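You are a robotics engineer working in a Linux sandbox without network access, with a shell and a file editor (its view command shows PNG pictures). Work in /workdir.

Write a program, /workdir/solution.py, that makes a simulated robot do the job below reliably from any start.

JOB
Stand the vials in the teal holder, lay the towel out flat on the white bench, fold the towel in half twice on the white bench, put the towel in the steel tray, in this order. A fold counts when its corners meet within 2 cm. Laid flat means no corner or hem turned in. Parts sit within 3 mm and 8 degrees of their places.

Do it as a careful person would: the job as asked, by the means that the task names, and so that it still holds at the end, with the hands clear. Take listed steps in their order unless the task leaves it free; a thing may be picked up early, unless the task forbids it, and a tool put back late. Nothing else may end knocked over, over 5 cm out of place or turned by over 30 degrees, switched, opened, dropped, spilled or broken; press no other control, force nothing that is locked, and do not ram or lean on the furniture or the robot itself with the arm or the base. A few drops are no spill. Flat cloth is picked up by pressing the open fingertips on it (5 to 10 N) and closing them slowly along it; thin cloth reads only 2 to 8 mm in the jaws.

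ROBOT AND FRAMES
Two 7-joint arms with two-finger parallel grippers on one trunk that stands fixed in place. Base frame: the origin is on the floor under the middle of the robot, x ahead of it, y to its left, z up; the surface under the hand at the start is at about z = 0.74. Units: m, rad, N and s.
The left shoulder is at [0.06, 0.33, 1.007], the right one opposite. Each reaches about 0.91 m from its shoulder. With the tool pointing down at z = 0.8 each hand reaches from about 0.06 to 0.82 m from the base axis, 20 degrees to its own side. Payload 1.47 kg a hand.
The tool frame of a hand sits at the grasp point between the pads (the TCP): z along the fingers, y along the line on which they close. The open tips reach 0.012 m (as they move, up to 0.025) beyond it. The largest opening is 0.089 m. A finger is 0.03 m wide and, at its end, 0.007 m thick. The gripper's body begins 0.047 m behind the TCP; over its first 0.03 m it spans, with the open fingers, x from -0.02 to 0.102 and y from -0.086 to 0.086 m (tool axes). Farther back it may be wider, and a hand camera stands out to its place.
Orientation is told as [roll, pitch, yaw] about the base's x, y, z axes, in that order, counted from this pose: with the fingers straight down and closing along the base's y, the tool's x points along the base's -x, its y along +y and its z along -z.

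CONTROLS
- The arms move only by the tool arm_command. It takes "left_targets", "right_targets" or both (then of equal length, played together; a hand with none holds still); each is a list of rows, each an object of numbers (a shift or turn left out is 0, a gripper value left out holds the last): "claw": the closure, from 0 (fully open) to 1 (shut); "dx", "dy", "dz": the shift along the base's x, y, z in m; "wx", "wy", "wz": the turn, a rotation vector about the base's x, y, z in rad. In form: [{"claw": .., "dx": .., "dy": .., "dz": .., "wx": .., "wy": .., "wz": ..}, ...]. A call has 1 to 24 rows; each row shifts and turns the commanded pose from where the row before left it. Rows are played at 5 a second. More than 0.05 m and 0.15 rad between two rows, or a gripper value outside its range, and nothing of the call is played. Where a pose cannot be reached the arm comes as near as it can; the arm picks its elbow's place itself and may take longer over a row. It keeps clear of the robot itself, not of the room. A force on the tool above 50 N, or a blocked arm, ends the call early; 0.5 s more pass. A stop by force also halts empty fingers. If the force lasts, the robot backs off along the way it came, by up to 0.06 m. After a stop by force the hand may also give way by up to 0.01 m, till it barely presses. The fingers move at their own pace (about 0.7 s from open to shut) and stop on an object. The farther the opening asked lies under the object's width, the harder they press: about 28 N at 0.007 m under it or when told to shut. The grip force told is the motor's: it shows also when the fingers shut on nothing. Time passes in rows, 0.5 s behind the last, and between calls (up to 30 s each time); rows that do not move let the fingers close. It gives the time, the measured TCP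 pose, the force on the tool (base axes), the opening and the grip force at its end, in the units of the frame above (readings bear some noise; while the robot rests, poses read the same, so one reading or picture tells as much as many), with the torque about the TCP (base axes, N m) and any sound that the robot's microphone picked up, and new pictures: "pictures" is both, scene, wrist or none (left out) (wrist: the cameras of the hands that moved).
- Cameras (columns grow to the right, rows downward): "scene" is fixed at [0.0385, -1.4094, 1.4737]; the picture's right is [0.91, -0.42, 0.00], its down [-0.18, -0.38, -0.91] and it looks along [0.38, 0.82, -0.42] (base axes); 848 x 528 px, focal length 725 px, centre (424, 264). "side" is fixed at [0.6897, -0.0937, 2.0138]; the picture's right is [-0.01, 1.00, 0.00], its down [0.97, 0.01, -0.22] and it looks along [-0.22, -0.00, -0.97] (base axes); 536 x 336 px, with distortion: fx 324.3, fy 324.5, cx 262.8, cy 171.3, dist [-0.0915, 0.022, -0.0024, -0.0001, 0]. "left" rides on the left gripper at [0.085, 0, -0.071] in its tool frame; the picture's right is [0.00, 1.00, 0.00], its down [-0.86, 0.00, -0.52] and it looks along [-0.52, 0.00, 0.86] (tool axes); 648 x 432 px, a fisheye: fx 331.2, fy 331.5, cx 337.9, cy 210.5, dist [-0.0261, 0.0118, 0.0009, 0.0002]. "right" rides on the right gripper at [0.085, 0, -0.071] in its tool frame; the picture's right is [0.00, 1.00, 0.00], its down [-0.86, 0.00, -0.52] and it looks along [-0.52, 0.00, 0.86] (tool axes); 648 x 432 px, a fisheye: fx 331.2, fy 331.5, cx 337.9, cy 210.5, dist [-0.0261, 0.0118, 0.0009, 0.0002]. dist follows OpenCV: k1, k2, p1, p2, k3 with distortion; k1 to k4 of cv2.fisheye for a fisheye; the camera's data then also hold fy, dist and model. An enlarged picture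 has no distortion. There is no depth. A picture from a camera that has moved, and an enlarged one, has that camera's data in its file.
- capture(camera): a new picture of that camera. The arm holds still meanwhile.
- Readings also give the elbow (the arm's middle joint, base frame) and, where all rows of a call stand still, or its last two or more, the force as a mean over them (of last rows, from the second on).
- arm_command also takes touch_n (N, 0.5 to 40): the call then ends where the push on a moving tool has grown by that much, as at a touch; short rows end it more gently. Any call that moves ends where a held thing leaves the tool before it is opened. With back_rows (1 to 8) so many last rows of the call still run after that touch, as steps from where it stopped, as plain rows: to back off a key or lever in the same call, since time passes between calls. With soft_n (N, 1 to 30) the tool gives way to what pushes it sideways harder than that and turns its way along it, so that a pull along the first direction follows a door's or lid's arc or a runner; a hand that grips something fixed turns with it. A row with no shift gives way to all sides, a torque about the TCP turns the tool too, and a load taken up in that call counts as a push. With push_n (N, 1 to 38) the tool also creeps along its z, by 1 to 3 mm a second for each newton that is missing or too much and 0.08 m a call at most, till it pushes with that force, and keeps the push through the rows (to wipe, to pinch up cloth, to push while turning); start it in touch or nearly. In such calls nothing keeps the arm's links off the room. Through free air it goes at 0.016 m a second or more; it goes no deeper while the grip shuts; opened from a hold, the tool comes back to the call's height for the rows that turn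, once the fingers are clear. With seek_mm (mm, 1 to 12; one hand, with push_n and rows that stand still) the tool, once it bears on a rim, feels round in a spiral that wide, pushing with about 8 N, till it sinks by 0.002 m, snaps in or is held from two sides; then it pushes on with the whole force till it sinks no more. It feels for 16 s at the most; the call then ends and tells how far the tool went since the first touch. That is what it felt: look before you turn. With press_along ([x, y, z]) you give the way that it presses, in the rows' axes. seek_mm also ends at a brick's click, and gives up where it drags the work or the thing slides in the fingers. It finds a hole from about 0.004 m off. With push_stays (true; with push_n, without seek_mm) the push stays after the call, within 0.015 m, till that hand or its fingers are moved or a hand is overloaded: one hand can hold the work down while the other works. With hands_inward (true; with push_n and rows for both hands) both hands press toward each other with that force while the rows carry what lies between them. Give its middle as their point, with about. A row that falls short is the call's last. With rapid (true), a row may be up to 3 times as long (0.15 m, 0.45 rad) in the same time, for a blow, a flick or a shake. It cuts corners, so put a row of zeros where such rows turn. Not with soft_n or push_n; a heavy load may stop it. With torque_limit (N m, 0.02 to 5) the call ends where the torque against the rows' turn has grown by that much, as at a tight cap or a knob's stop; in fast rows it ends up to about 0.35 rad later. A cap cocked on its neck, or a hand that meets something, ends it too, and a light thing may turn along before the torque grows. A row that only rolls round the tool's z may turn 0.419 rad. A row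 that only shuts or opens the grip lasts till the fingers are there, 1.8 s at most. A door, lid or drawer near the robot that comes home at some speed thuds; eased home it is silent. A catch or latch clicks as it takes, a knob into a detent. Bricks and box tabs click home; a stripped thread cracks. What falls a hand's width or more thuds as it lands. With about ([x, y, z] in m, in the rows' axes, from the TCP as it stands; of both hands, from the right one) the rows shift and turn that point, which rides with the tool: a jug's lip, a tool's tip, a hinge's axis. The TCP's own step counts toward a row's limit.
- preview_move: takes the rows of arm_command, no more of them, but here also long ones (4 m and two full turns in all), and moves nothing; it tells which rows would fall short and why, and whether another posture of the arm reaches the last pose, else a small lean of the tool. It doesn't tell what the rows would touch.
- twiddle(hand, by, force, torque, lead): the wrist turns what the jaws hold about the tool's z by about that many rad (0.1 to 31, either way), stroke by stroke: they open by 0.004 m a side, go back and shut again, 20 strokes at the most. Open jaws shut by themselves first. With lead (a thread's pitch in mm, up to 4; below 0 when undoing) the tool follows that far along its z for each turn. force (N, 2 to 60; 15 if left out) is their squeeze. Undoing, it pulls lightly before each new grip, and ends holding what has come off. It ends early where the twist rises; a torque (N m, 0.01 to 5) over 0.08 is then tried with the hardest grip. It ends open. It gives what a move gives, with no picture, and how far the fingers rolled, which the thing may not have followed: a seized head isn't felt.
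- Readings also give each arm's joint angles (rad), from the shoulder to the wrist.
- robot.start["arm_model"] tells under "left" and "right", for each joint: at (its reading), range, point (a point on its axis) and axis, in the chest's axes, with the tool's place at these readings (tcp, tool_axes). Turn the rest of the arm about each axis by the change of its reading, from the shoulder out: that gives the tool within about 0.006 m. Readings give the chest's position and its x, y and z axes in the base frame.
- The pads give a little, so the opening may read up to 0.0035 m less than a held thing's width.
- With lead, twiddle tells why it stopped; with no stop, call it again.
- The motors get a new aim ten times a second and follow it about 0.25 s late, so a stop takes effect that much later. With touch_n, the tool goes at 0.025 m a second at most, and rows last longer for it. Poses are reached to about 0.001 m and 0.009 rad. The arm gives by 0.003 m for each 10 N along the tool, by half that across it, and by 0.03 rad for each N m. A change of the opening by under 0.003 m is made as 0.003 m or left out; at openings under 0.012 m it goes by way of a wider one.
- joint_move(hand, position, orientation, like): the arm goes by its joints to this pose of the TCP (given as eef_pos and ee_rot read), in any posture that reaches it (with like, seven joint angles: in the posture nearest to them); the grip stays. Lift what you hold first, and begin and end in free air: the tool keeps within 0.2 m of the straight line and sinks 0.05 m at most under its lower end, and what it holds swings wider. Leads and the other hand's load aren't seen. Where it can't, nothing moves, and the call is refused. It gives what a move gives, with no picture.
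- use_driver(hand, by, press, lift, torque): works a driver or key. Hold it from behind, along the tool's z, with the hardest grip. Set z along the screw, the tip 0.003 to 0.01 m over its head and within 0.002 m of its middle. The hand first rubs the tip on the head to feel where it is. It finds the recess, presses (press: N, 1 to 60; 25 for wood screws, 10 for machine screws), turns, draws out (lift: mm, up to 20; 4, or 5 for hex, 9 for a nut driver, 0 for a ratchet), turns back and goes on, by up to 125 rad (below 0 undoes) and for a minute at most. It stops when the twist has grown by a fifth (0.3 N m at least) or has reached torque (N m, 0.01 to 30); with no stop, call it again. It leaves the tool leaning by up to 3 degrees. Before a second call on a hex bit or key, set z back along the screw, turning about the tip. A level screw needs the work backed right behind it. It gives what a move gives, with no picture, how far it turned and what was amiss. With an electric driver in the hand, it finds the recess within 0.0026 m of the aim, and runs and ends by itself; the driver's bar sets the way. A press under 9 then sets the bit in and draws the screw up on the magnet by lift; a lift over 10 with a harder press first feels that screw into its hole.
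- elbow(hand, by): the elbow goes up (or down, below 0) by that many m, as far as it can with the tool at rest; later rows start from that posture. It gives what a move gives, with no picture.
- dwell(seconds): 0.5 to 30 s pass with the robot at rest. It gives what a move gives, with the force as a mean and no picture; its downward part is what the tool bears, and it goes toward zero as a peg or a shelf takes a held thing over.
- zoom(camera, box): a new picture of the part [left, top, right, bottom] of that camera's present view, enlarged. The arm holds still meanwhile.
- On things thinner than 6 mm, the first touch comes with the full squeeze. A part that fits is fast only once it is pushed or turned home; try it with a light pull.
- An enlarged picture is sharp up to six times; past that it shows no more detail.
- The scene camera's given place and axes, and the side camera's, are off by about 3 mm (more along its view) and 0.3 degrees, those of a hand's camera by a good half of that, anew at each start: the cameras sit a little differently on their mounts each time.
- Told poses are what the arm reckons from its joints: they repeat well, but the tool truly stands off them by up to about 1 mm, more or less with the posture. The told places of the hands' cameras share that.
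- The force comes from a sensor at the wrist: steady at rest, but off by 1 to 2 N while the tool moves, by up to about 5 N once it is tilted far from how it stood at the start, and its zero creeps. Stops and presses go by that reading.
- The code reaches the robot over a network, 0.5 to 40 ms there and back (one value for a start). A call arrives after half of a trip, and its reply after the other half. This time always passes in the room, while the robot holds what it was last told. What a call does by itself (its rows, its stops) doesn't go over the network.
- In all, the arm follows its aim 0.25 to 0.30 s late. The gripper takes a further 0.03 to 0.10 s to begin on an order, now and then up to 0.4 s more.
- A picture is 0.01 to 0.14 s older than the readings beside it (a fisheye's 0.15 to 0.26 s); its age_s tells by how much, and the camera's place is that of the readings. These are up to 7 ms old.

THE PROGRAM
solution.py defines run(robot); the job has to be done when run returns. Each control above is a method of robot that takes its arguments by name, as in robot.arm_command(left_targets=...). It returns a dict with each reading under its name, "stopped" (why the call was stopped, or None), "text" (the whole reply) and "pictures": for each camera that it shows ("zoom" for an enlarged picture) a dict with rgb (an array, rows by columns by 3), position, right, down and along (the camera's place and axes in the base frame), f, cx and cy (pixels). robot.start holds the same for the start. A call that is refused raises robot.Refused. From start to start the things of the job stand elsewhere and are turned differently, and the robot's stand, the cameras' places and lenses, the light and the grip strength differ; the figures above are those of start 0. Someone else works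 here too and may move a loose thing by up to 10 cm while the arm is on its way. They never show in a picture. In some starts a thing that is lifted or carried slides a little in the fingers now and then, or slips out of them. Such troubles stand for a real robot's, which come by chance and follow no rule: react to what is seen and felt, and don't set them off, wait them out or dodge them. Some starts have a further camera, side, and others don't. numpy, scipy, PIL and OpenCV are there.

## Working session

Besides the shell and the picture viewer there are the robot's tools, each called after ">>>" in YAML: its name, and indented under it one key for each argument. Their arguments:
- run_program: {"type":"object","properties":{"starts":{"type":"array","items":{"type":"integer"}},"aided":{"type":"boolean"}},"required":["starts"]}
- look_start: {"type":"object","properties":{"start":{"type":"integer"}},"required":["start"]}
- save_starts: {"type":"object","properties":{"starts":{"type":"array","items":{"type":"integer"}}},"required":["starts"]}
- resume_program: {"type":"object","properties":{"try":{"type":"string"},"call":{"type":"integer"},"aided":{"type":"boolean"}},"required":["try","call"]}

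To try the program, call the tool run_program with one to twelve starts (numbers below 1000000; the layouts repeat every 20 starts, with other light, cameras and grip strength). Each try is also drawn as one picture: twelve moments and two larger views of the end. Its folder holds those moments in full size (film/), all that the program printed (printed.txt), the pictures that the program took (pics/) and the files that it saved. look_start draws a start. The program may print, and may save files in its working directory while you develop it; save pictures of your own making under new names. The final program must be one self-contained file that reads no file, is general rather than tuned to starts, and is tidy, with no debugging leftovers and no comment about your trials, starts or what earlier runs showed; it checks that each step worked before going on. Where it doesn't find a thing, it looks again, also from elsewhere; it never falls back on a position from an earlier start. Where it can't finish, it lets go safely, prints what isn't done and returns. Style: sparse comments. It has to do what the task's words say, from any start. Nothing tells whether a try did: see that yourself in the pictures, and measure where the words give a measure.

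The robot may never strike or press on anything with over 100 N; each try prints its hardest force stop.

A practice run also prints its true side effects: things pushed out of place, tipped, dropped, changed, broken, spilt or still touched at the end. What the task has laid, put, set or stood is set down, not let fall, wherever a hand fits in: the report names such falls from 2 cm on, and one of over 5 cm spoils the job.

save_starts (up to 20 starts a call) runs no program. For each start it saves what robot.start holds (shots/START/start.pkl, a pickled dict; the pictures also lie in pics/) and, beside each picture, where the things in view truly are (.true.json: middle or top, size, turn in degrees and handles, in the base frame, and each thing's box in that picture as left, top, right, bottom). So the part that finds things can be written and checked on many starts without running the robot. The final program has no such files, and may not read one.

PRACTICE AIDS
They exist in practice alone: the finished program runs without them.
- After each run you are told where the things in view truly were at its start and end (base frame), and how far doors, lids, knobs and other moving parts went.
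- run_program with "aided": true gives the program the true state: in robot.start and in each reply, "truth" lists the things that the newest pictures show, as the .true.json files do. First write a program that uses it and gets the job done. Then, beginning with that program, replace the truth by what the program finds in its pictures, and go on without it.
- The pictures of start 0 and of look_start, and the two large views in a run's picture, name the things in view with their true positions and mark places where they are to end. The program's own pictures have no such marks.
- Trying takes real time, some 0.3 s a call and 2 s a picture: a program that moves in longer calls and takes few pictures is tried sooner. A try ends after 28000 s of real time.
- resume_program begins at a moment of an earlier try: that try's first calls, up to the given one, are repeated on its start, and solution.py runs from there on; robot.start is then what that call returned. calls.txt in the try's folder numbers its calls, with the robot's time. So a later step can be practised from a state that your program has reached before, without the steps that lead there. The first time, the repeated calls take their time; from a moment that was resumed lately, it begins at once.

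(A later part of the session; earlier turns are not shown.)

View /workdir/view/all_scene.png

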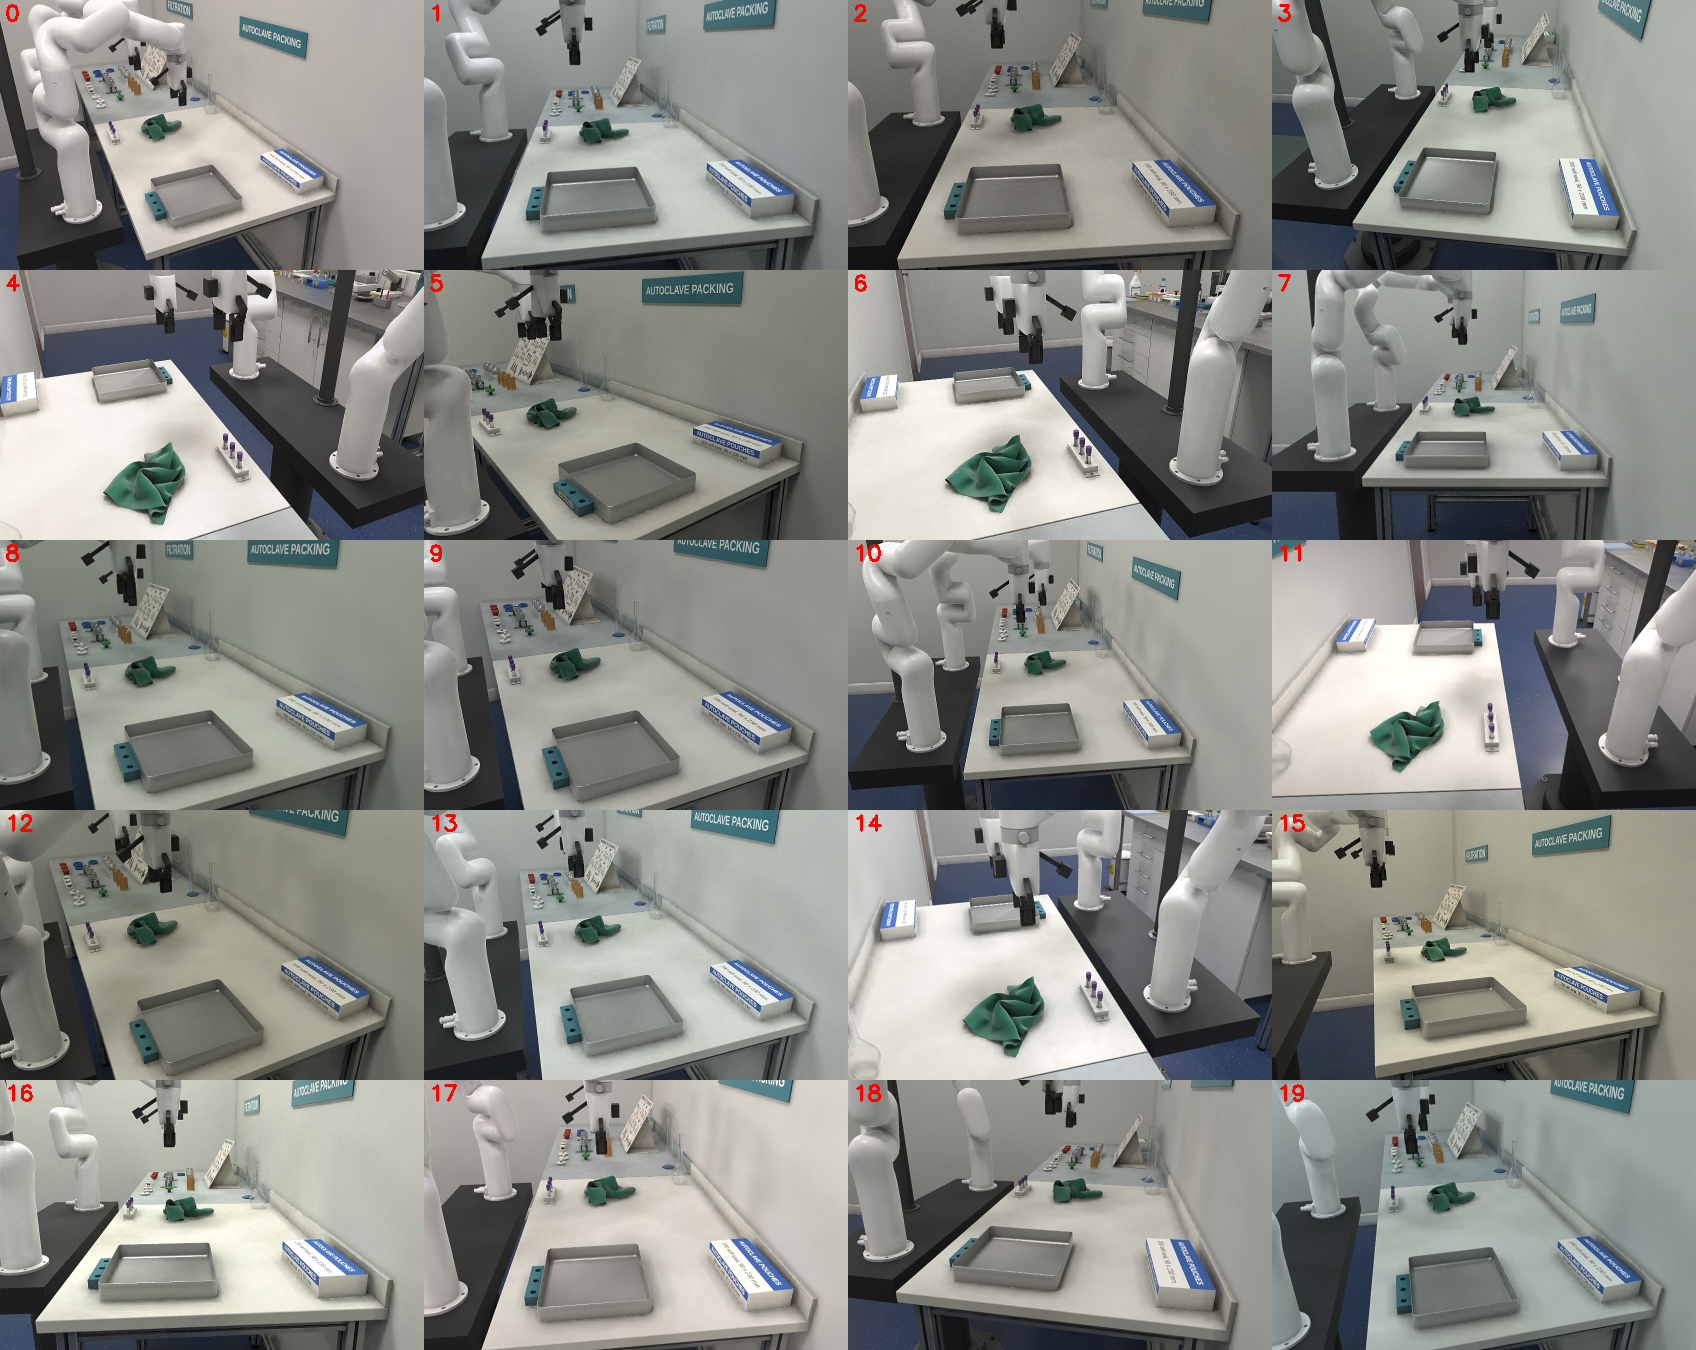

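View /workdir/view/all_left.png

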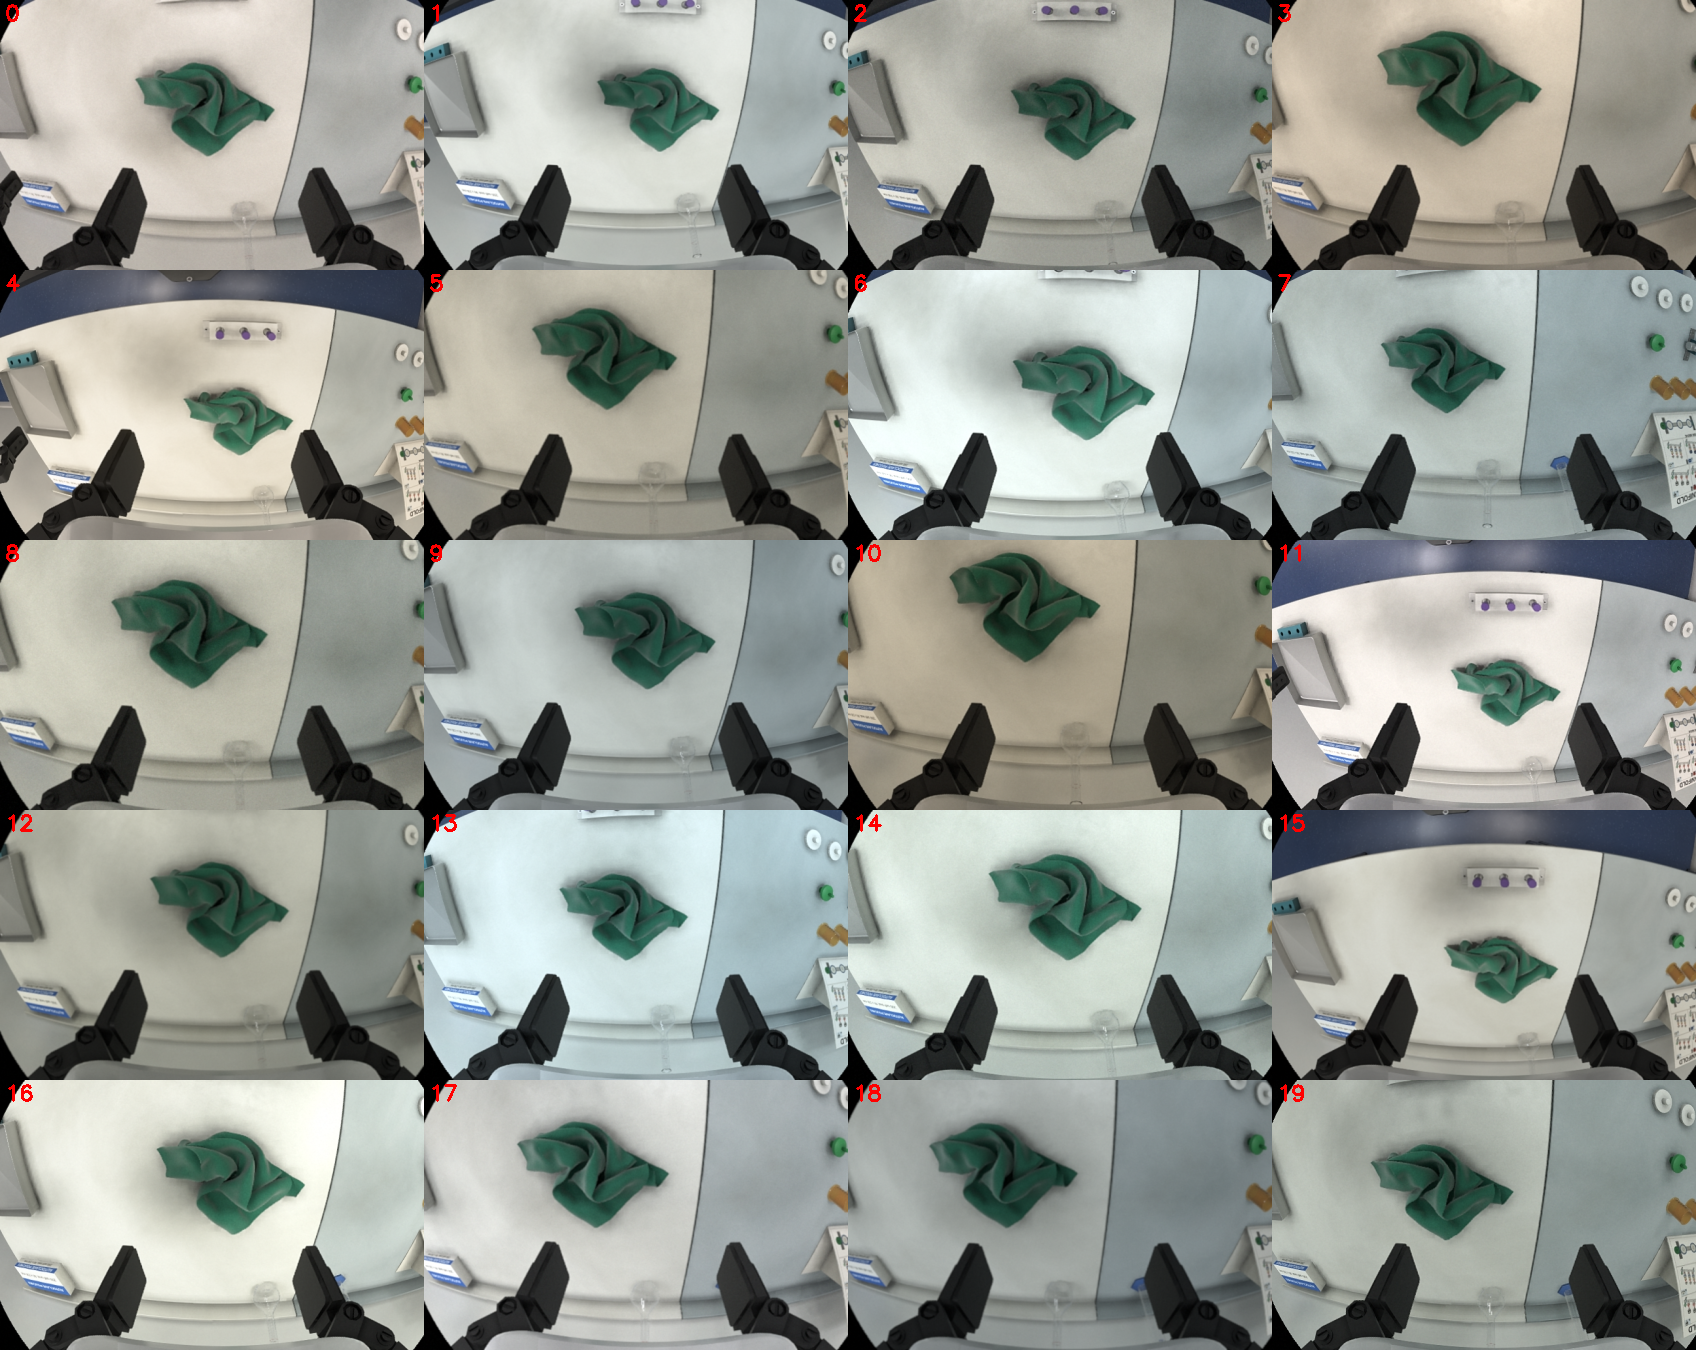

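```bash
cd /workdir && cat > dev/base0.py <<'EOF'
import time, pickle
import numpy as np, cv2
from scipy.spatial.transform import Rotation as Rot
R0 = np.diag([-1.0, 1.0, -1.0])
def rot(roll=0, pitch=0, yaw=0):
    return Rot.from_euler('xyz', [roll, pitch, yaw]).as_matrix() @ R0
class Bot:
    def __init__(s, robot):
        s.r = robot; s.last = robot.start; s.n = 0
    def pos(s, h): return np.array(s.last[h + '_eef_pos'], float)
    def R(s, h): return rot(*s.last[h + '_ee_rot'])
    def rows(s, h, p, R, n):
        dp = (np.asarray(p) - s.pos(h)) / n
        w = Rot.from_matrix(R @ s.R(h).T).as_rotvec() / n
        return [dict(dx=dp[0], dy=dp[1], dz=dp[2], wx=w[0], wy=w[1], wz=w[2]) for _ in range(n)]
    def move(s, step=0.04, **goals):
        kw = {k: goals.pop(k) for k in list(goals) if k not in ('left', 'right')}
        n = 1
        for h, g in goals.items():
            p, R = g[0], g[1] if g[1] is not None else s.R(h)
            n = max(n, int(np.ceil(np.linalg.norm(p - s.pos(h)) / step)), int(np.ceil(Rot.from_matrix(R @ s.R(h).T).magnitude() / 0.14)))
        rows = {}
        for h, g in goals.items():
            rows[h] = s.rows(h, g[0], g[1] if g[1] is not None else s.R(h), n)
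            rows[h] = [{k: float(v) for k, v in r.items()} for r in rows[h]]
            if len(g) > 2: rows[h][0]['claw'] = g[2]
        for i in range(0, n, 24):
            s.cmd(**{h + '_targets': r[i:i + 24] for h, r in rows.items()}, **kw)
            if s.last['stopped']: break
        return s.last
    def cmd(s, **kw):
        t = time.time()
        s.last = s.r.arm_command(**kw)
        L = s.last
        print('cmd %.1fs clock %.1f' % (time.time() - t, L['clock']), L['stopped'], *[(h, L[h + '_eef_pos'], L[h + '_force'], L[h + '_grip_width']) for h in ('left', 'right') if h + '_targets' in kw])
        return L
    def snap(s, cam, name, box=None):
        t = time.time()
        r = s.r.capture(camera=cam) if box is None else s.r.zoom(camera=cam, box=box)
        p = r['pictures'][cam if box is None else 'zoom']
        pickle.dump(dict(pic=p, truth=r.get('truth')), open(name + '.pkl', 'wb'))
        print('snap', name, '%.1fs' % (time.time() - t), p['rgb'].shape, [ {k: v for k, v in t.items() if k in ('own_corners', 'lies_open')} for t in (r.get('truth') or []) if isinstance(t, dict) and t.get('name') == 'towel'][:1])
        return r
EOF
cat dev/base0.py > solution.py; cat >> solution.py <<'EOF'
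def run(robot):
    import os
    print(os.getcwd(), str(robot.start.get('truth'))[:300])
    b = Bot(robot)
    b.move(left=([0.45, 0.2, 0.95], rot(0, 0.2, 0)), right=([0.29, -0.415, 0.86], rot()))
    print(b.last['text'])
    r = b.snap('left', 'a'); print(r.keys(), r['text'])
    r = b.snap('left', 'b', [130, 40, 520, 300]); print(r.keys(), r['text'], {k: v for k, v in r['pictures']['zoom'].items() if k != 'rgb'})
    b.snap('left', 'c', [130, 60, 260, 160])
    b.snap('right', 'd')
    b.snap('right', 'e', [200, 60, 470, 240])
    b.move(left=([0.27, 0.195, 0.87], rot(0, 0, 0), 1.0))
    b.snap('left', 'f')
    b.snap('scene', 'g', [180, 190, 300, 300])
EOF
```

```text
(no output)
```

>>> run_program:
  starts: [0]
  aided: true

```text
start 0: the program ran to its end; ended at 5 s after 9 calls; force stops 0; side effects: none; picture: runs/002_start0/film.png
truly, at the start (base frame, m): spore vial middle [0.261, 0.24, 0.774], turned -90.0 degrees; spore vial middle [0.261, 0.195, 0.774], turned -90.0 degrees; spore vial middle [0.261, 0.15, 0.774], turned -90.0 degrees; towel middle [0.473, 0.19, 0.761], its own corners [[0.473, 0.168, 0.741], [0.423, 0.067, 0.75], [0.546, 0.221, 0.741], [0.496, 0.336, 0.741]], 24% lying open; white bench top [0.543, -0.105, 0.74], turned -90.0 degrees; tray top [0.427, -0.415, 0.744], turned -90.0 degrees; steel tray middle [0.409, -0.415, 0.76], turned -90.0 degrees
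truly, at the end (base frame, m): spore vial middle [0.261, 0.24, 0.774], turned -90.0 degrees; spore vial middle [0.261, 0.195, 0.774], turned -90.0 degrees; spore vial middle [0.261, 0.15, 0.774], turned -90.0 degrees; towel middle [0.473, 0.19, 0.761], its own corners [[0.473, 0.168, 0.741], [0.423, 0.067, 0.75], [0.546, 0.221, 0.741], [0.496, 0.336, 0.741]], 24% lying open; white bench top [0.543, -0.105, 0.74], turned -90.0 degrees; tray top [0.427, -0.415, 0.744], turned -90.0 degrees; steel tray middle [0.409, -0.415, 0.76], turned -90.0 degrees; funnel lid middle [0.274, 0.625, 0.752], turned -90.0 degrees
[0.2902, -0.4151, 0.8596], [0.0, 0.3, -0.2], 0.0888)
clock: 3.4
left_eef_pos: [0.4502, 0.2001, 0.9497]
left_ee_rot: [0.002, 0.199, -0.004]
left_force: [0.0, -0.1, 0.3]
left_moment: [0.0, 0.0, 0.0]
left_grip_width: 0.0888
left_grip_force: 0.1
left_joint angles: [1.88, -0.407, -1.443, 2.08, -0.325, 1.318, -2.546]
left_elbow: [0.1431, 0.419, 1.2789]
right_eef_pos: [0.2902, -0.4151, 0.8596]
right_ee_rot: [0.0, 0.0, 0.0]
right_force: [0.0, 0.3, -0.2]
right_moment: [-0.04, 0.0, 0.02]
right_grip_width: 0.0888
right_grip_force: 0.0
right_joint angles: [0.312, -0.848, -0.737, 2.913, -0.63, 1.026, -3.007]
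right_elbow: [-0.114, -0.4229, 1.2299]
left joints allow a turn about the tool's z of: [1.047, -5.76]
right joints allow a turn about the tool's z of: [6.283, -0.524]
chest position: [0.0, 0.0001, 1.0071]
chest axes: [[1.0, 0.0, 0.0], [0.0, 1.0, 0.0], [0.0, 0.0, 1.0]]
snap a 2.5s (432, 648, 3) [{'own_corners': [[0.473, 0.168, 0.741], [0.423, 0.067, 0.75], [0.546, 0.221, 0.741], [0.496, 0.336, 0.741]], 'lies_open': 0.24}]
dict_keys(['stopped', 'text', 'taken', 'truth', 'pictures']) taken
snap b 1.6s (648, 648, 3) [{'own_corners': [[0.473, 0.168, 0.741], [0.423, 0.067, 0.75], [0.546, 0.221, 0.741], [0.496, 0.336, 0.741]], 'lies_open': 0.24}]
dict_keys(['stopped', 'text', '1.28 times; it has an f, cx and cy of its own', 'truth', 'pictures']) 1.28 times; it has an f, cx and cy of its own {'position': array([0.3806, 0.2005, 1.0351]), 'right': array([0.0033, 1.    , 0.002 ]), 'down': array([ 0.9409, -0.0038,  0.3386]), 'along': array([ 3.387e-01,  8.000e-04, -9.409e-01]), 'f': 424.4, 'cx': 352.6, 'cy': 399.1, 'age_s': 0.225}
snap c 1.4s (648, 648, 3) [{'own_corners': [[0.473, 0.168, 0.741], [0.423, 0.067, 0.75], [0.546, 0.221, 0.741], [0.496, 0.336, 0.741]], 'lies_open': 0.24}]
snap d 2.1s (432, 648, 3) [{'own_corners': [[0.473, 0.168, 0.741], [0.423, 0.067, 0.75], [0.546, 0.221, 0.741], [0.496, 0.336, 0.741]], 'lies_open': 0.24}]
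snap e 1.4s (648, 648, 3) [{'own_corners': [[0.473, 0.168, 0.741], [0.423, 0.067, 0.75], [0.546, 0.221, 0.741], [0.496, 0.336, 0.741]], 'lies_open': 0.24}]
cmd 2.2s clock 5.1 None ('left', [0.2699, 0.1955, 0.8702], [0.0, 0.1, -0.2], 0.0)
snap f 2.3s (432, 648, 3) [{'own_corners': [[0.473, 0.168, 0.741], [0.423, 0.067, 0.75], [0.546, 0.221, 0.741], [0.496, 0.336, 0.741]], 'lies_open': 0.24}]
snap g 1.1s (528, 848, 3) [{'own_corners': [[0.473, 0.168, 0.741], [0.423, 0.067, 0.75], [0.546, 0.221, 0.741], [0.496, 0.336, 0.741]], 'lies_open': 0.24}]
```

```bash
cd /workdir; ls -R runs/002_start0 | head -60; head -c 600 runs/002_start0/printed.txt; cat runs/002_start0/calls.txt | cut -c1-200; ls
cat > dev/sheet.py <<'EOF'
import sys, cv2, pickle, numpy as np
def load(f):
    if f.endswith('.pkl'):
        return pickle.load(open(f,'rb'))['pic']['rgb'][:,:,::-1].copy()
    return cv2.imread(f)
def sheet(out, ims, cols=3, w=560, names=None):
    cells=[]
    for i,im in enumerate(ims):
        s=w/im.shape[1]; im=cv2.resize(im,None,fx=s,fy=s,interpolation=cv2.INTER_AREA)[:, :w]
        if names: cv2.putText(im,names[i],(4,16),0,0.5,(0,0,255),1)
        cells.append(im)
    rows=[]
    for i in range(0,len(cells),cols):
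        cs=cells[i:i+cols]; h=max(c.shape[0] for c in cs)
        row=np.zeros((h,w*cols,3),np.uint8)
        for j,c in enumerate(cs): row[:c.shape[0],j*w:j*w+c.shape[1]]=c
        rows.append(row)
    cv2.imwrite(out,np.vstack(rows))
if __name__=='__main__':
    cols=int(sys.argv[1]); w=int(sys.argv[2]); fs=sys.argv[3:]
    sheet('/workdir/view/s.png',[load(f) for f in fs],cols,w,[f.split('/')[-1][:-4] for f in fs])
EOF
python3 dev/sheet.py 3 560 runs/002_start0/{b,c,e,d,f,g}.pkl
```

```text
runs/002_start0:
a.pkl
b.pkl
c.pkl
calls.txt
d.pkl
e.pkl
f.pkl
film
film.png
g.pkl
pics
printed.txt
solution.py

runs/002_start0/film:
00_0s.png
01_0s.png
02_0s.png
03_5s.png
04_5s.png
05_5s.png
06_5s.png
07_5s.png
08_5s.png
09_5s.png
10_5s.png
11_5s.png

runs/002_start0/pics:
000_left.json
000_left.png
000_right.json
000_right.png
000_scene.json
000_scene.png
000_side.json
000_side.png
002_left.json
002_left.png
003_zoom.json
003_zoom.png
004_zoom.json
004_zoom.png
005_right.json
005_right.png
006_zoom.json
006_zoom.png
009_left.json
009_left.png
010_zoom.json
010_zoom.png
/workdir/runs/002_start0 [{'name': 'spore vial', 'centre': [0.261, 0.24, 0.774], 'size': [0.014, 0.014, 0.06], 'yaw': -90.0, 'tilt': 0, 'foot_top_z': [0.744, 0.804]}, {'name': 'spore vial', 'centre': [0.261, 0.195, 0.774], 'size': [0.014, 0.014, 0.06], 'yaw': -90.0, 'tilt': 0, 'foot_top_z': [0.744, 0.804]}, {'name': 'spore 
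cmd 4.3s clock 3.4 None ('left', [0.4502, 0.2001, 0.9497], [0.0, -0.1, 0.3], 0.0888) ('right', [0.2902, -0.4151, 0.8596], [0.0, 0.3, -0.2], 0.0888)
clock: 3.4
left_eef_pos: [0.4502, 0.2001, 0.9497]
left_ee_rot: [0.002, 0.199, -0.004]
left_force: [0.0, -0.1, 0.3]
left_moment1 3.4 s arm_command
2 3.4 s capture
3 3.4 s zoom
4 3.5 s zoom
5 3.5 s capture
6 3.6 s zoom
7 5.1 s arm_command
8 5.2 s capture
9 5.2 s zoom
dev
pics
runs
shots
solution.py
start0
view
```

View /workdir/view/s.png

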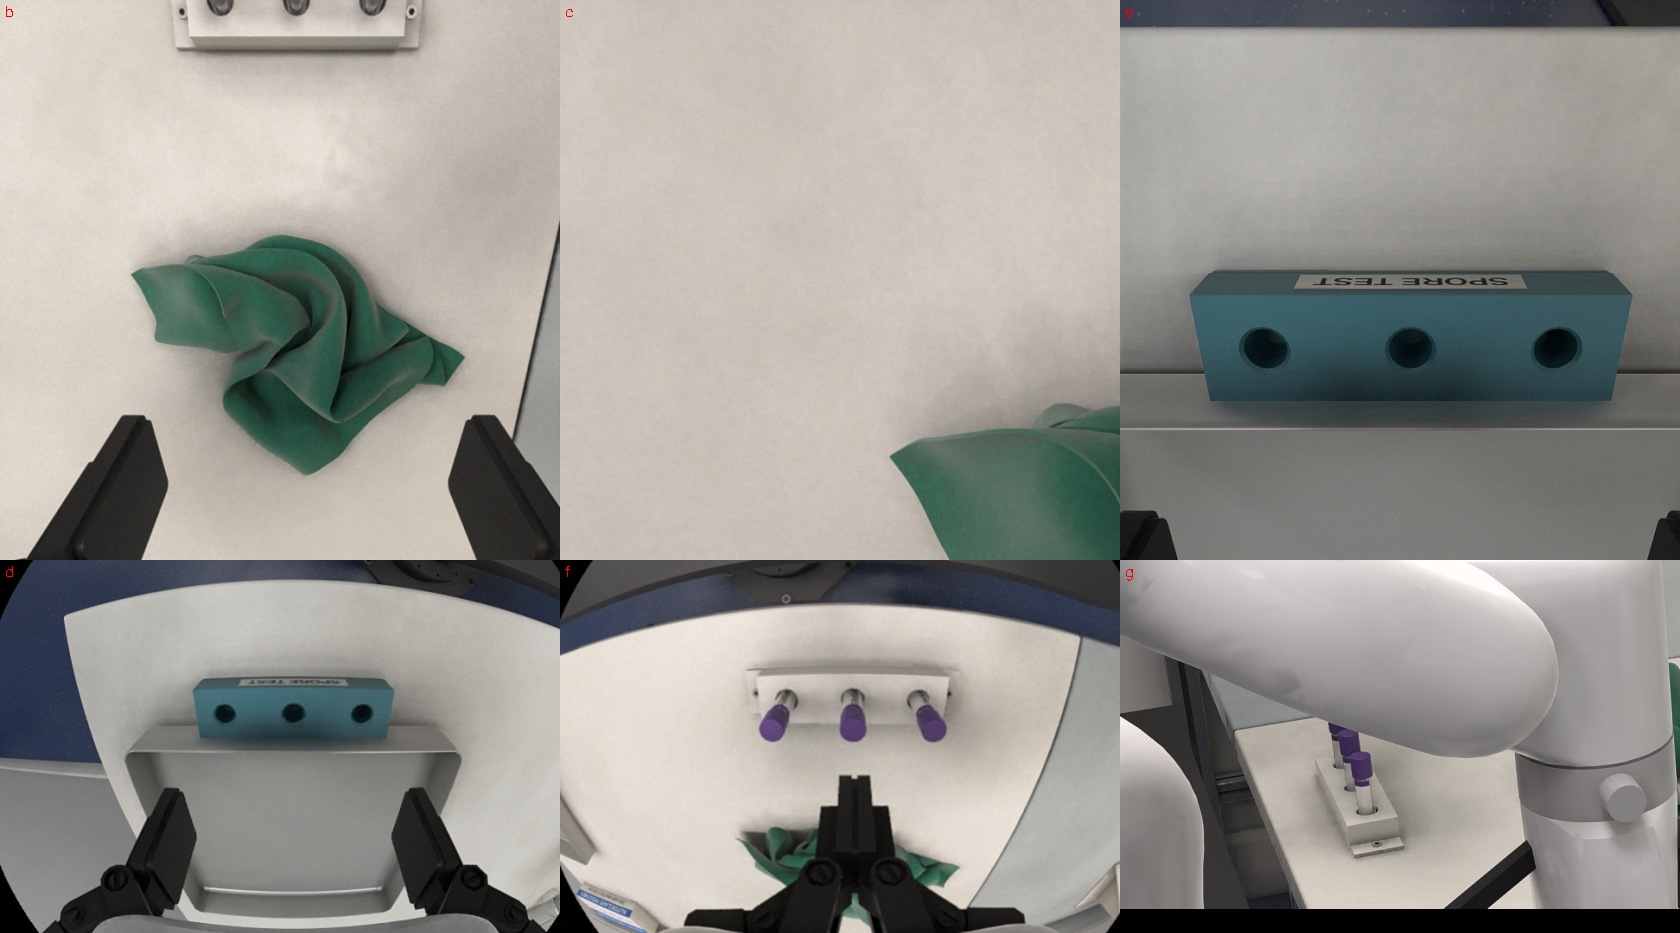

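```bash
cd /workdir && cat dev/base0.py > solution.py; cat >> solution.py <<'EOF'
def towel(r):
    for t in r.get('truth') or []:
        if t['name'] == 'towel': return t
def pinch(b, h, xy, yaw, w=0.04, f=6):
    R = rot(0, 0, yaw)
    b.move(**{h: (np.r_[xy, 0.83], R, 1 - w / 0.089)})
    b.move(**{h: (np.r_[xy, 0.775], R)}, step=0.02)
    b.move(**{h: (np.r_[xy, 0.755], R)}, step=0.002, touch_n=3)
    print(b.last['text'].replace('\n', ' | ')[:300])
    c0 = 1 - w / 0.089
    b.cmd(**{h + '_targets': [{}] * 3 + [dict(claw=float(c)) for c in np.linspace(c0, 1, 9)[1:]] + [{}] * 2}, push_n=f)
def run(robot):
    b = Bot(robot)
    pinch(b, 'left', [0.495, 0.322], 0.0 + 1.57)
    b.snap('left', 'a')
    b.move(left=(b.pos('left') + [0, 0, 0.05], None), step=0.02)
    b.snap('left', 'b')
    b.move(left=([0.5, 0.2, 1.0], rot()), step=0.03)
    b.snap('scene', 'c', [200, 0, 560, 330])
    b.move(left=([0.5, 0.1, 1.3], rot()), right=([0.35, -0.35, 0.9], rot()), step=0.03)
    b.snap('scene', 'd')
    robot.dwell(seconds=1)
    b.snap('scene', 'e')
    b.snap('left', 'f')
EOF
```

```text
(no output)
```

>>> run_program:
  starts: [16]
  aided: true

```text
start 16: the program ran to its end; ended at 23 s after 14 calls; force stops 0; side effects: ac towel is still touched; picture: runs/003_start16/film.png
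truly, at the start (base frame, m): spore vial middle [0.261, 0.24, 0.774], turned -90.0 degrees; spore vial middle [0.261, 0.195, 0.774], turned -90.0 degrees; spore vial middle [0.261, 0.15, 0.774], turned -90.0 degrees; towel middle [0.473, 0.19, 0.761], its own corners [[0.473, 0.168, 0.741], [0.423, 0.067, 0.75], [0.546, 0.221, 0.741], [0.496, 0.336, 0.741]], 24% lying open; white bench top [0.543, -0.105, 0.74], turned -90.0 degrees; tray top [0.427, -0.415, 0.744], turned -90.0 degrees; steel tray middle [0.409, -0.415, 0.76], turned -90.0 degrees
truly, at the end (base frame, m): spore vial middle [0.261, 0.24, 0.774], turned -90.0 degrees; spore vial middle [0.261, 0.195, 0.774], turned -90.0 degrees; spore vial middle [0.261, 0.15, 0.774], turned -90.0 degrees; towel middle [0.477, 0.109, 1.021], its own corners [[0.532, 0.111, 0.929], [0.452, 0.077, 0.795], [0.443, 0.126, 0.962], [0.505, 0.107, 1.227]], 13% lying open; white bench top [0.543, -0.105, 0.74], turned -90.0 degrees; tray top [0.427, -0.415, 0.744], turned -90.0 degrees; steel tray middle [0.409, -0.415, 0.76], turned -90.0 degrees
cmd 3.6s clock 3.0 None ('left', [0.4956, 0.3232, 0.8295], [0.2, 0.0, 0.0], 0.0397)
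cmd 2.3s clock 4.2 None ('left', [0.4938, 0.3214, 0.7746], [0.0, -0.3, -0.2], 0.0397)
cmd 6.3s clock 6.1 stopped in row 7 (left hand): the force on the tool changed by as much as was asked; the commanded pose now lies on the row's line, as far along as the tool got ('left', [0.4954, 0.3212, 0.7656], [-0.2, -0.1, 0.7], 0.0397)
clock: 6.1 | left_eef_pos: [0.4954, 0.3212, 0.7656] | left_ee_rot: [0.0, -0.002, 1.571] | left_force: [-0.2, -0.1, 0.7] | left_moment: [0.03, -0.03, 0.0] | left_grip_width: 0.0397 | left_grip_force: 0.0 | left_joint angles: [0.36, 0.281, -0.323, 2.375, 0.18, 0.506, -1.681] | left_elbow: [0.187, 0.30
cmd 31.6s clock 14.2 None ('left', [0.4963, 0.3212, 0.766], [-1.5, 0.3, 6.3], 0.0045)
snap a 3.3s (432, 648, 3) [{'own_corners': [[0.473, 0.168, 0.741], [0.423, 0.067, 0.75], [0.546, 0.221, 0.741], [0.499, 0.333, 0.741]], 'lies_open': 0.24}]
cmd 5.5s clock 15.4 None ('left', [0.4948, 0.3211, 0.8134], [-0.2, -0.3, -0.5], 0.0024)
snap b 1.8s (432, 648, 3) [{'own_corners': [[0.473, 0.168, 0.741], [0.423, 0.067, 0.75], [0.546, 0.222, 0.741], [0.498, 0.33, 0.782]], 'lies_open': 0.25}]
cmd 17.4s clock 18.4 None ('left', [0.4994, 0.2002, 0.9988], [-0.1, -0.4, -0.8], 0.0024)
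snap c 1.7s (528, 848, 3) [{'own_corners': [[0.473, 0.168, 0.741], [0.422, 0.071, 0.741], [0.555, 0.22, 0.741], [0.503, 0.194, 0.966]], 'lies_open': 0.15}]
cmd 15.9s clock 21.5 None ('left', [0.5002, 0.1132, 1.2602], [0.0, -0.5, -0.6], 0.0024) ('right', [0.3586, -0.33, 0.9131], [0.0, 0.1, 0.2], 0.0888)
snap d 2.1s (528, 848, 3) [{'own_corners': [[0.516, 0.114, 0.927], [0.449, 0.071, 0.796], [0.432, 0.142, 0.965], [0.505, 0.107, 1.227]], 'lies_open': 0.13}]
snap e 1.4s (528, 848, 3) [{'own_corners': [[0.531, 0.111, 0.929], [0.452, 0.076, 0.795], [0.443, 0.126, 0.962], [0.505, 0.107, 1.227]], 'lies_open': 0.13}]
snap f 2.2s (432, 648, 3) [{'own_corners': [[0.532, 0.111, 0.929], [0.452, 0.077, 0.795], [0.443, 0.126, 0.962], [0.505, 0.107, 1.227]], 'lies_open': 0.13}]
```

```bash
cd /workdir; python3 dev/sheet.py 3 560 runs/003_start16/{a,b,c,d,f}.pkl
```

```text
(no output)
```

View /workdir/view/s.png

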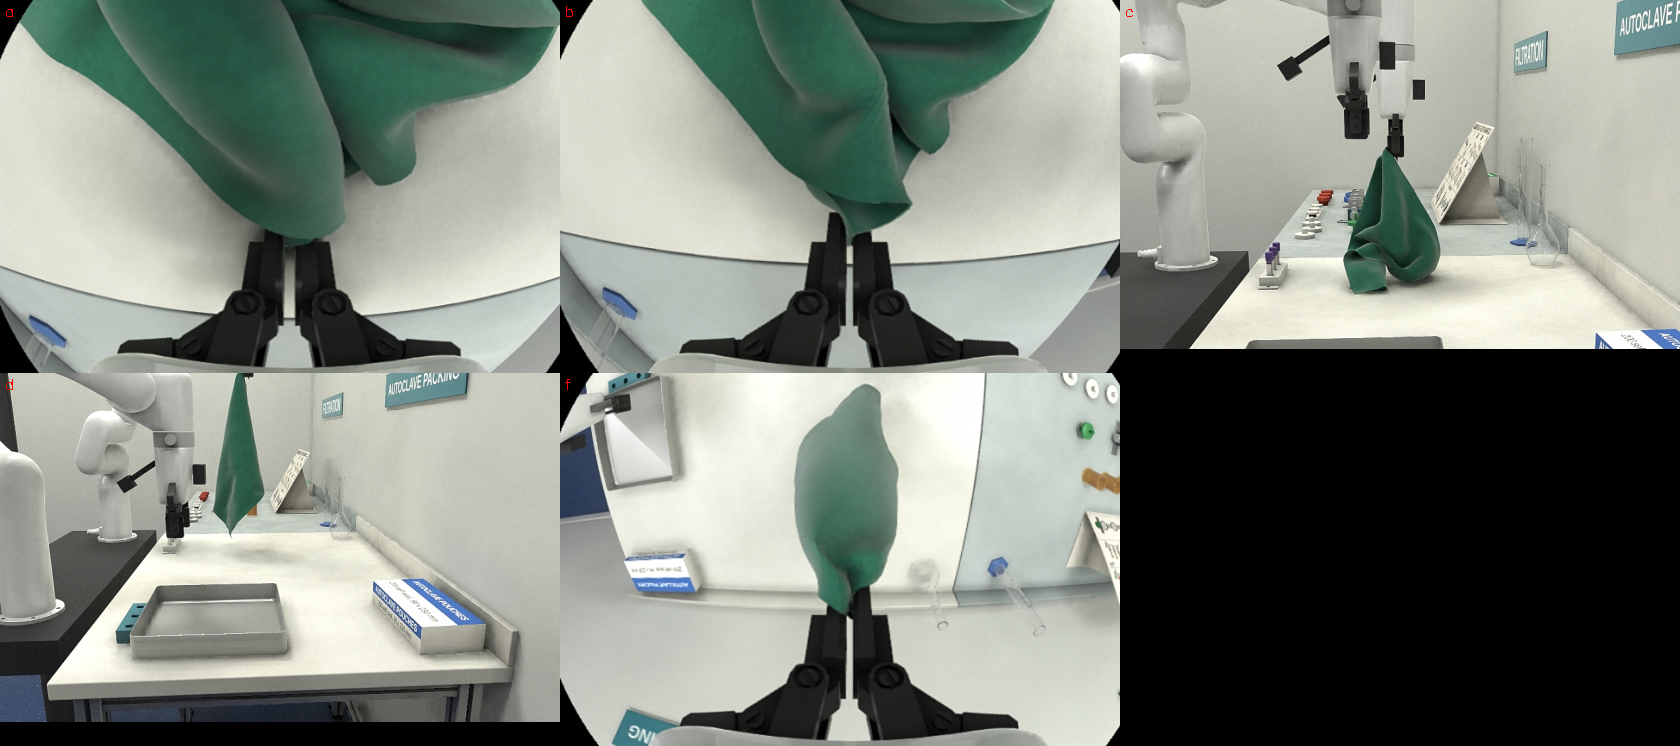

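```bash
cd /workdir && which gcc cc g++ clang; python3 -c "import numpy,scipy,cv2;print(numpy.__version__,scipy.__version__,cv2.__version__)"; mkdir -p src && cat > src/a_core.py <<'EOF'
"""Stands the vials in the holder, then spreads the towel, folds it twice and lays it in the tray."""
import itertools
from collections import namedtuple

import cv2
import numpy as np
from scipy.optimize import least_squares
from scipy.spatial.transform import Rotation

HANDS = ("left", "right")
SIDE = {"left": 1.0, "right": -1.0}
OTHER = {"left": "right", "right": "left"}
FINGERS_DOWN = np.diag([-1.0, 1.0, -1.0])
UP = np.array([0.0, 0.0, 1.0])
FULL_OPEN = 0.089
TIP = 0.025
BENCH_Z = 0.74
GIVE = 0.0003
CELL = 0.001
MAP_ORIGIN = np.array([0.10, -0.75])
MAP_SHAPE = (900, 1500)

Pose = namedtuple("Pose", "p yaw pitch width", defaults=(0.0, None))


class Failed(Exception):
    pass


def norm(v):
    return float(np.linalg.norm(v))


def unit(v):
    return np.asarray(v, float) / max(norm(v), 1e-9)


def heading(v):
    return float(np.arctan2(v[1], v[0]))


def along(angle):
    return np.array([np.cos(angle), np.sin(angle)])


def across(v):
    return np.array([-v[1], v[0]])


def wrap(angle, period=2 * np.pi):
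    return (angle + period / 2) % period - period / 2


def at(xy, z):
    return np.array([xy[0], xy[1], z], float)


def tool_axes(yaw, pitch=0.0, roll=0.0):
    return Rotation.from_euler("xyz", [roll, pitch, yaw]).as_matrix() @ FINGERS_DOWN


class View:
    """A picture with its camera model."""

    def __init__(self, picture):
        self.rgb = np.asarray(picture["rgb"])
        self.origin = np.array(picture["position"], float)
        self.axes = np.array([picture[k] for k in ("right", "down", "along")], float)
        self.focal = np.array([picture["f"], picture.get("fy", picture["f"])], float)
        self.centre = np.array([picture["cx"], picture["cy"]], float)
        self.model = picture.get("model")
        self.dist = np.array(picture.get("dist", np.zeros(5)), float)

    def project(self, points):
        c = (np.asarray(points, float) - self.origin) @ self.axes.T
        xy = c[..., :2] / np.maximum(c[..., 2:], 1e-4)
        r2 = (xy ** 2).sum(-1, keepdims=True)
        k = self.dist
        if self.model == "fisheye":
            r = np.sqrt(r2) + 1e-9
            t = np.arctan(r)
            xy = xy * t * np.polyval([k[3], k[2], k[1], k[0], 1.0], t * t) / r
        elif self.model:
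            r2 = np.minimum(r2, 2.0)
            shear = 2 * (xy @ [k[3], k[2]])[..., None]
            xy = xy * (np.polyval([k[4], k[1], k[0], 1.0], r2) + shear) + r2 * [k[3], k[2]]
        return xy * self.focal + self.centre

    def rays(self, pixels):
        xy = ((np.asarray(pixels, float) - self.centre) / self.focal).reshape(-1, 1, 2)
        if self.model == "fisheye":
            xy = cv2.fisheye.undistortPoints(xy, np.eye(3), self.dist)
        elif self.model:
            xy = cv2.undistortPoints(xy, np.eye(3), self.dist)
        rays = np.c_[xy[:, 0], np.ones(len(xy))] @ self.axes
        rays /= np.linalg.norm(rays, axis=1, keepdims=True)
        return rays.reshape(np.shape(pixels)[:-1] + (3,))

    def on_plane(self, pixels, z):
        rays = self.rays(pixels)
        return self.origin[:2] + rays[..., :2] * (z - self.origin[2]) / np.minimum(rays[..., 2:], -1e-3)


class Arms:
    """Moves both hands through absolute poses and keeps the latest readings."""

    def __init__(self, robot):
        self.robot = robot
        self.state = robot.start
        self.aim = {}
        for hand in HANDS:
            yaw = self.state[hand + "_ee_rot"][2]
            wrist = SIDE[hand] * (self.state[hand + "_joint angles"][6] + np.pi) + self.azimuth(hand, self.position(hand))
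            self.aim[hand] = Pose(None, wrist + wrap(yaw - wrist))
        self.axes = {}
        for hand in HANDS:
            self.resync(hand)

    @staticmethod
    def shoulder(hand):
        return np.array([0.06, 0.33 * SIDE[hand]])

    def azimuth(self, hand, p):
        return heading(p[:2] - self.shoulder(hand))

    def position(self, hand):
        return np.array(self.state[hand + "_eef_pos"], float)

    def force(self, hand):
        return np.array(self.state[hand + "_force"], float)

    def width(self, hand):
        return self.state[hand + "_grip_width"]

    def resync(self, hand):
        roll, pitch, yaw = self.state[hand + "_ee_rot"]
        last = self.aim[hand].yaw
        self.aim[hand] = Pose(self.position(hand) - GIVE * self.force(hand)[2] * UP, last + wrap(yaw - last), pitch)
        self.axes[hand] = tool_axes(yaw, pitch, roll)

    def rows(self, paths, step):
        """Cuts paths of equally many poses into rows that the hands play together."""
        rows = {hand: [] for hand in paths}
        last = {hand: self.aim[hand] for hand in paths}
        axes = {hand: self.axes[hand] for hand in paths}
        for goals in zip(*paths.values()):
            count = 1
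            for hand, goal in zip(paths, goals):
                a = last[hand]
                upright = max(abs(a.pitch), abs(goal.pitch)) < 1e-6 and axes[hand][2, 2] < -0.9999999
                spin = upright and norm(goal.p - a.p) < 1e-9
                turn = np.hypot(goal.yaw - a.yaw, goal.pitch - a.pitch) / (0.38 if spin else 0.135)
                count = max(count, int(np.ceil(max(norm(goal.p - a.p) / step, turn) - 1e-6)))
            for hand, goal in zip(paths, goals):
                a = last[hand]
                for i in range(1, count + 1):
                    t = i / count
                    new = tool_axes(a.yaw + t * (goal.yaw - a.yaw), a.pitch + t * (goal.pitch - a.pitch))
                    turn = Rotation.from_matrix(new @ axes[hand].T).as_rotvec()
                    if 0.149 < norm(turn) and norm(turn[:2]) > 1e-6:
                        turn *= 0.149 / norm(turn)
                    axes[hand] = Rotation.from_rotvec(turn).as_matrix() @ axes[hand]
                    row = dict(zip(("dx", "dy", "dz", "wx", "wy", "wz"), map(float, np.r_[(goal.p - a.p) / count, turn])))
                    if goal.width is not None and i == 1:
                        row["claw"] = float(np.clip(1 - goal.width / FULL_OPEN, 0, 1))
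                    rows[hand].append(row)
                last[hand] = goal
        return rows, last, axes

    def go(self, paths, step=0.045, **options):
        """Plays a pose or a list of poses for each hand; tells whether they were played to the end."""
        paths = {hand: [path] if isinstance(path, Pose) else path for hand, path in paths.items()}
        rows, last, axes = self.rows(paths, step)
        for i in range(0, len(next(iter(rows.values()))), 24):
            self.state = self.robot.arm_command(**{hand + "_targets": r[i:i + 24] for hand, r in rows.items()}, **options)
            if self.state["stopped"]:
                break
        arrived = not self.state["stopped"] and all(norm(last[hand].p - self.position(hand)) < 0.008 for hand in paths)
        for hand in paths:
            if arrived:
                self.aim[hand], self.axes[hand] = last[hand]._replace(width=None), axes[hand]
            else:
                wrist = SIDE[hand] * (self.state[hand + "_joint angles"][6] + np.pi) + self.azimuth(hand, self.position(hand))
                self.aim[hand] = Pose(None, wrist)
            if not arrived or "push_n" in options:
                self.resync(hand)
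        return arrived

    def shifted(self, hand, by=(0, 0, 0), width=None):
        return self.aim[hand]._replace(p=self.aim[hand].p + by, width=width)

    def look(self, camera):
        return View(self.robot.capture(camera=camera)["pictures"][camera])

    def zoom(self, camera, box):
        return View(self.robot.zoom(camera=camera, box=[int(v) for v in box])["pictures"]["zoom"])
EOF
cat > dev/dbg.py <<'EOF'


import time as _time, json as _json
class Spy:
    def __init__(s, robot):
        s._r = robot; s.start = robot.start; s.Refused = robot.Refused; s.n = 0; s.truth = robot.start.get('truth'); s.t0 = _time.time()
        if 'left_eef_pos' not in s.start:
            s.start = dict(s.start, **{k: v for k, v in robot.dwell(seconds=0.5).items() if k != 'pictures'}); s.n = 1
        s.log = open('log.txt', 'w', buffering=1); s.pic = 0
    def towel(s):
        for t in s.truth or []:
            if t['name'] == 'towel': return t
    def corners(s): return np.array(s.towel()['own_corners'])
    def __getattr__(s, name):
        f = getattr(s._r, name)
        def g(**kw):
            t = _time.time(); r = f(**kw); s.n += 1
            if r.get('truth'): s.truth = r['truth']
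            line = '%d %s %.0fs' % (s.n, name, _time.time() - t)
            if 'clock' in r:
                line += ' t=%.1f' % r['clock']
                for h in HANDS:
                    if h + '_targets' in kw or name != 'arm_command':
                        line += ' %s n%d %s r%s F%s w%.4f j7 %.2f' % (h[0].upper(), len(kw.get(h + '_targets', [])), r[h + '_eef_pos'], [round(v, 2) for v in r[h + '_ee_rot']], r[h + '_force'], r[h + '_grip_width'], r[h + '_joint angles'][6])
                line += ' ' + str({k: v for k, v in kw.items() if 'targets' not in k} or '')
                extra = [l for l in r['text'].split('\n') if not l.startswith(('left_', 'right_', 'chest', 'clock', 'left joints', 'right joints'))]
                if extra: line += ' !! ' + ' | '.join(extra)[:300]
            else:
                line += ' ' + str({k: v for k, v in kw.items() if 'targets' not in k})
                if name == 'preview_move': line += r['text'][:400]
            for c, p in (r.get('pictures') or {}).items():
                import pickle
                q = dict(p); q['png'] = cv2.imencode('.png', q.pop('rgb'))[1]
                pickle.dump(dict(pic=q, truth=r.get('truth')), open('p%03d_%s.pkl' % (s.n, c), 'wb'))
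                tw = [t for t in r.get('truth') or [] if t['name'] == 'towel']
                if tw: line += ' %s open %s top %s' % (tw[0]['own_corners'], tw[0]['lies_open'], tw[0]['top_z'])
            s.log.write(line.replace(', ', ',') + '\n')
            return r
        return g
EOF
python3 - <<'EOF'
s=open('/workdir/dev/sheet.py').read()
s=s.replace("""        return pickle.load(open(f,'rb'))['pic']['rgb'][:,:,::-1].copy()""","""        return loadpic(f)['pic']['rgb'][:,:,::-1].copy()""")
s=s.replace("def load(f):","""def loadpic(f):
    d=pickle.load(open(f,'rb'))
    if 'png' in d['pic']: d['pic']['rgb']=cv2.imdecode(d['pic'].pop('png'),1)
    return d
def load(f):""")
open('/workdir/dev/sheet.py','w').write(s)
EOF
cat src/a_core.py dev/dbg.py > solution.py; cat >> solution.py <<'EOF'
def run(robot):
    r = Spy(robot); a = Arms(r)
    a.go({'left': [Pose(at([0.47, -0.03], 1.21), 0.5)], 'right': Pose(at([0.4, -0.4], 1.1), -0.4)})
    a.go({'left': [Pose(at([0.47, -0.08], 1.20), 1.57), Pose(at([0.47, 0.25], 0.80), 1.57), Pose(at([0.47, 0.3], 0.775), 1.57)]}, step=0.04)
    a.go({'right': Pose(at([0.42, 0.0], 1.05), 0)})
    a.look('right'); a.look('side'); a.look('left')
EOF
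```

```text
2.3.5 1.16.1 4.12.0which: no gcc in (/usr/local/sbin:/usr/local/bin:/usr/sbin:/usr/bin:/sbin:/bin)
which: no cc in (/usr/local/sbin:/usr/local/bin:/usr/sbin:/usr/bin:/sbin:/bin)
which: no g++ in (/usr/local/sbin:/usr/local/bin:/usr/sbin:/usr/bin:/sbin:/bin)
which: no clang in (/usr/local/sbin:/usr/local/bin:/usr/sbin:/usr/bin:/sbin:/bin)
```

>>> resume_program:
  try: "003_start16"
  call: 12
  aided: true

```text
start 16: the program ran to its end; ended at 28 s after 6 calls; force stops 0; side effects: ac towel is still touched; picture: runs/004_start16/film.png
truly, at the start (base frame, m): spore vial middle [0.261, 0.24, 0.774], turned -90.0 degrees; spore vial middle [0.261, 0.195, 0.774], turned -90.0 degrees; spore vial middle [0.261, 0.15, 0.774], turned -90.0 degrees; towel middle [0.473, 0.19, 0.761], its own corners [[0.473, 0.168, 0.741], [0.423, 0.067, 0.75], [0.546, 0.221, 0.741], [0.496, 0.336, 0.741]], 24% lying open; white bench top [0.543, -0.105, 0.74], turned -90.0 degrees; tray top [0.427, -0.415, 0.744], turned -90.0 degrees; steel tray middle [0.409, -0.415, 0.76], turned -90.0 degrees
truly, at the end (base frame, m): spore vial middle [0.261, 0.24, 0.774], turned -90.0 degrees; spore vial middle [0.261, 0.195, 0.774], turned -90.0 degrees; spore vial middle [0.261, 0.15, 0.774], turned -90.0 degrees; towel middle [0.456, -0.046, 0.97], its own corners [[0.5, -0.024, 0.878], [0.456, -0.084, 0.744], [0.415, -0.049, 0.909], [0.477, -0.033, 1.176]], 13% lying open; white bench top [0.543, -0.105, 0.74], turned -90.0 degrees; tray top [0.427, -0.415, 0.744], turned -90.0 degrees; steel tray middle [0.409, -0.415, 0.76], turned -90.0 degrees
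```

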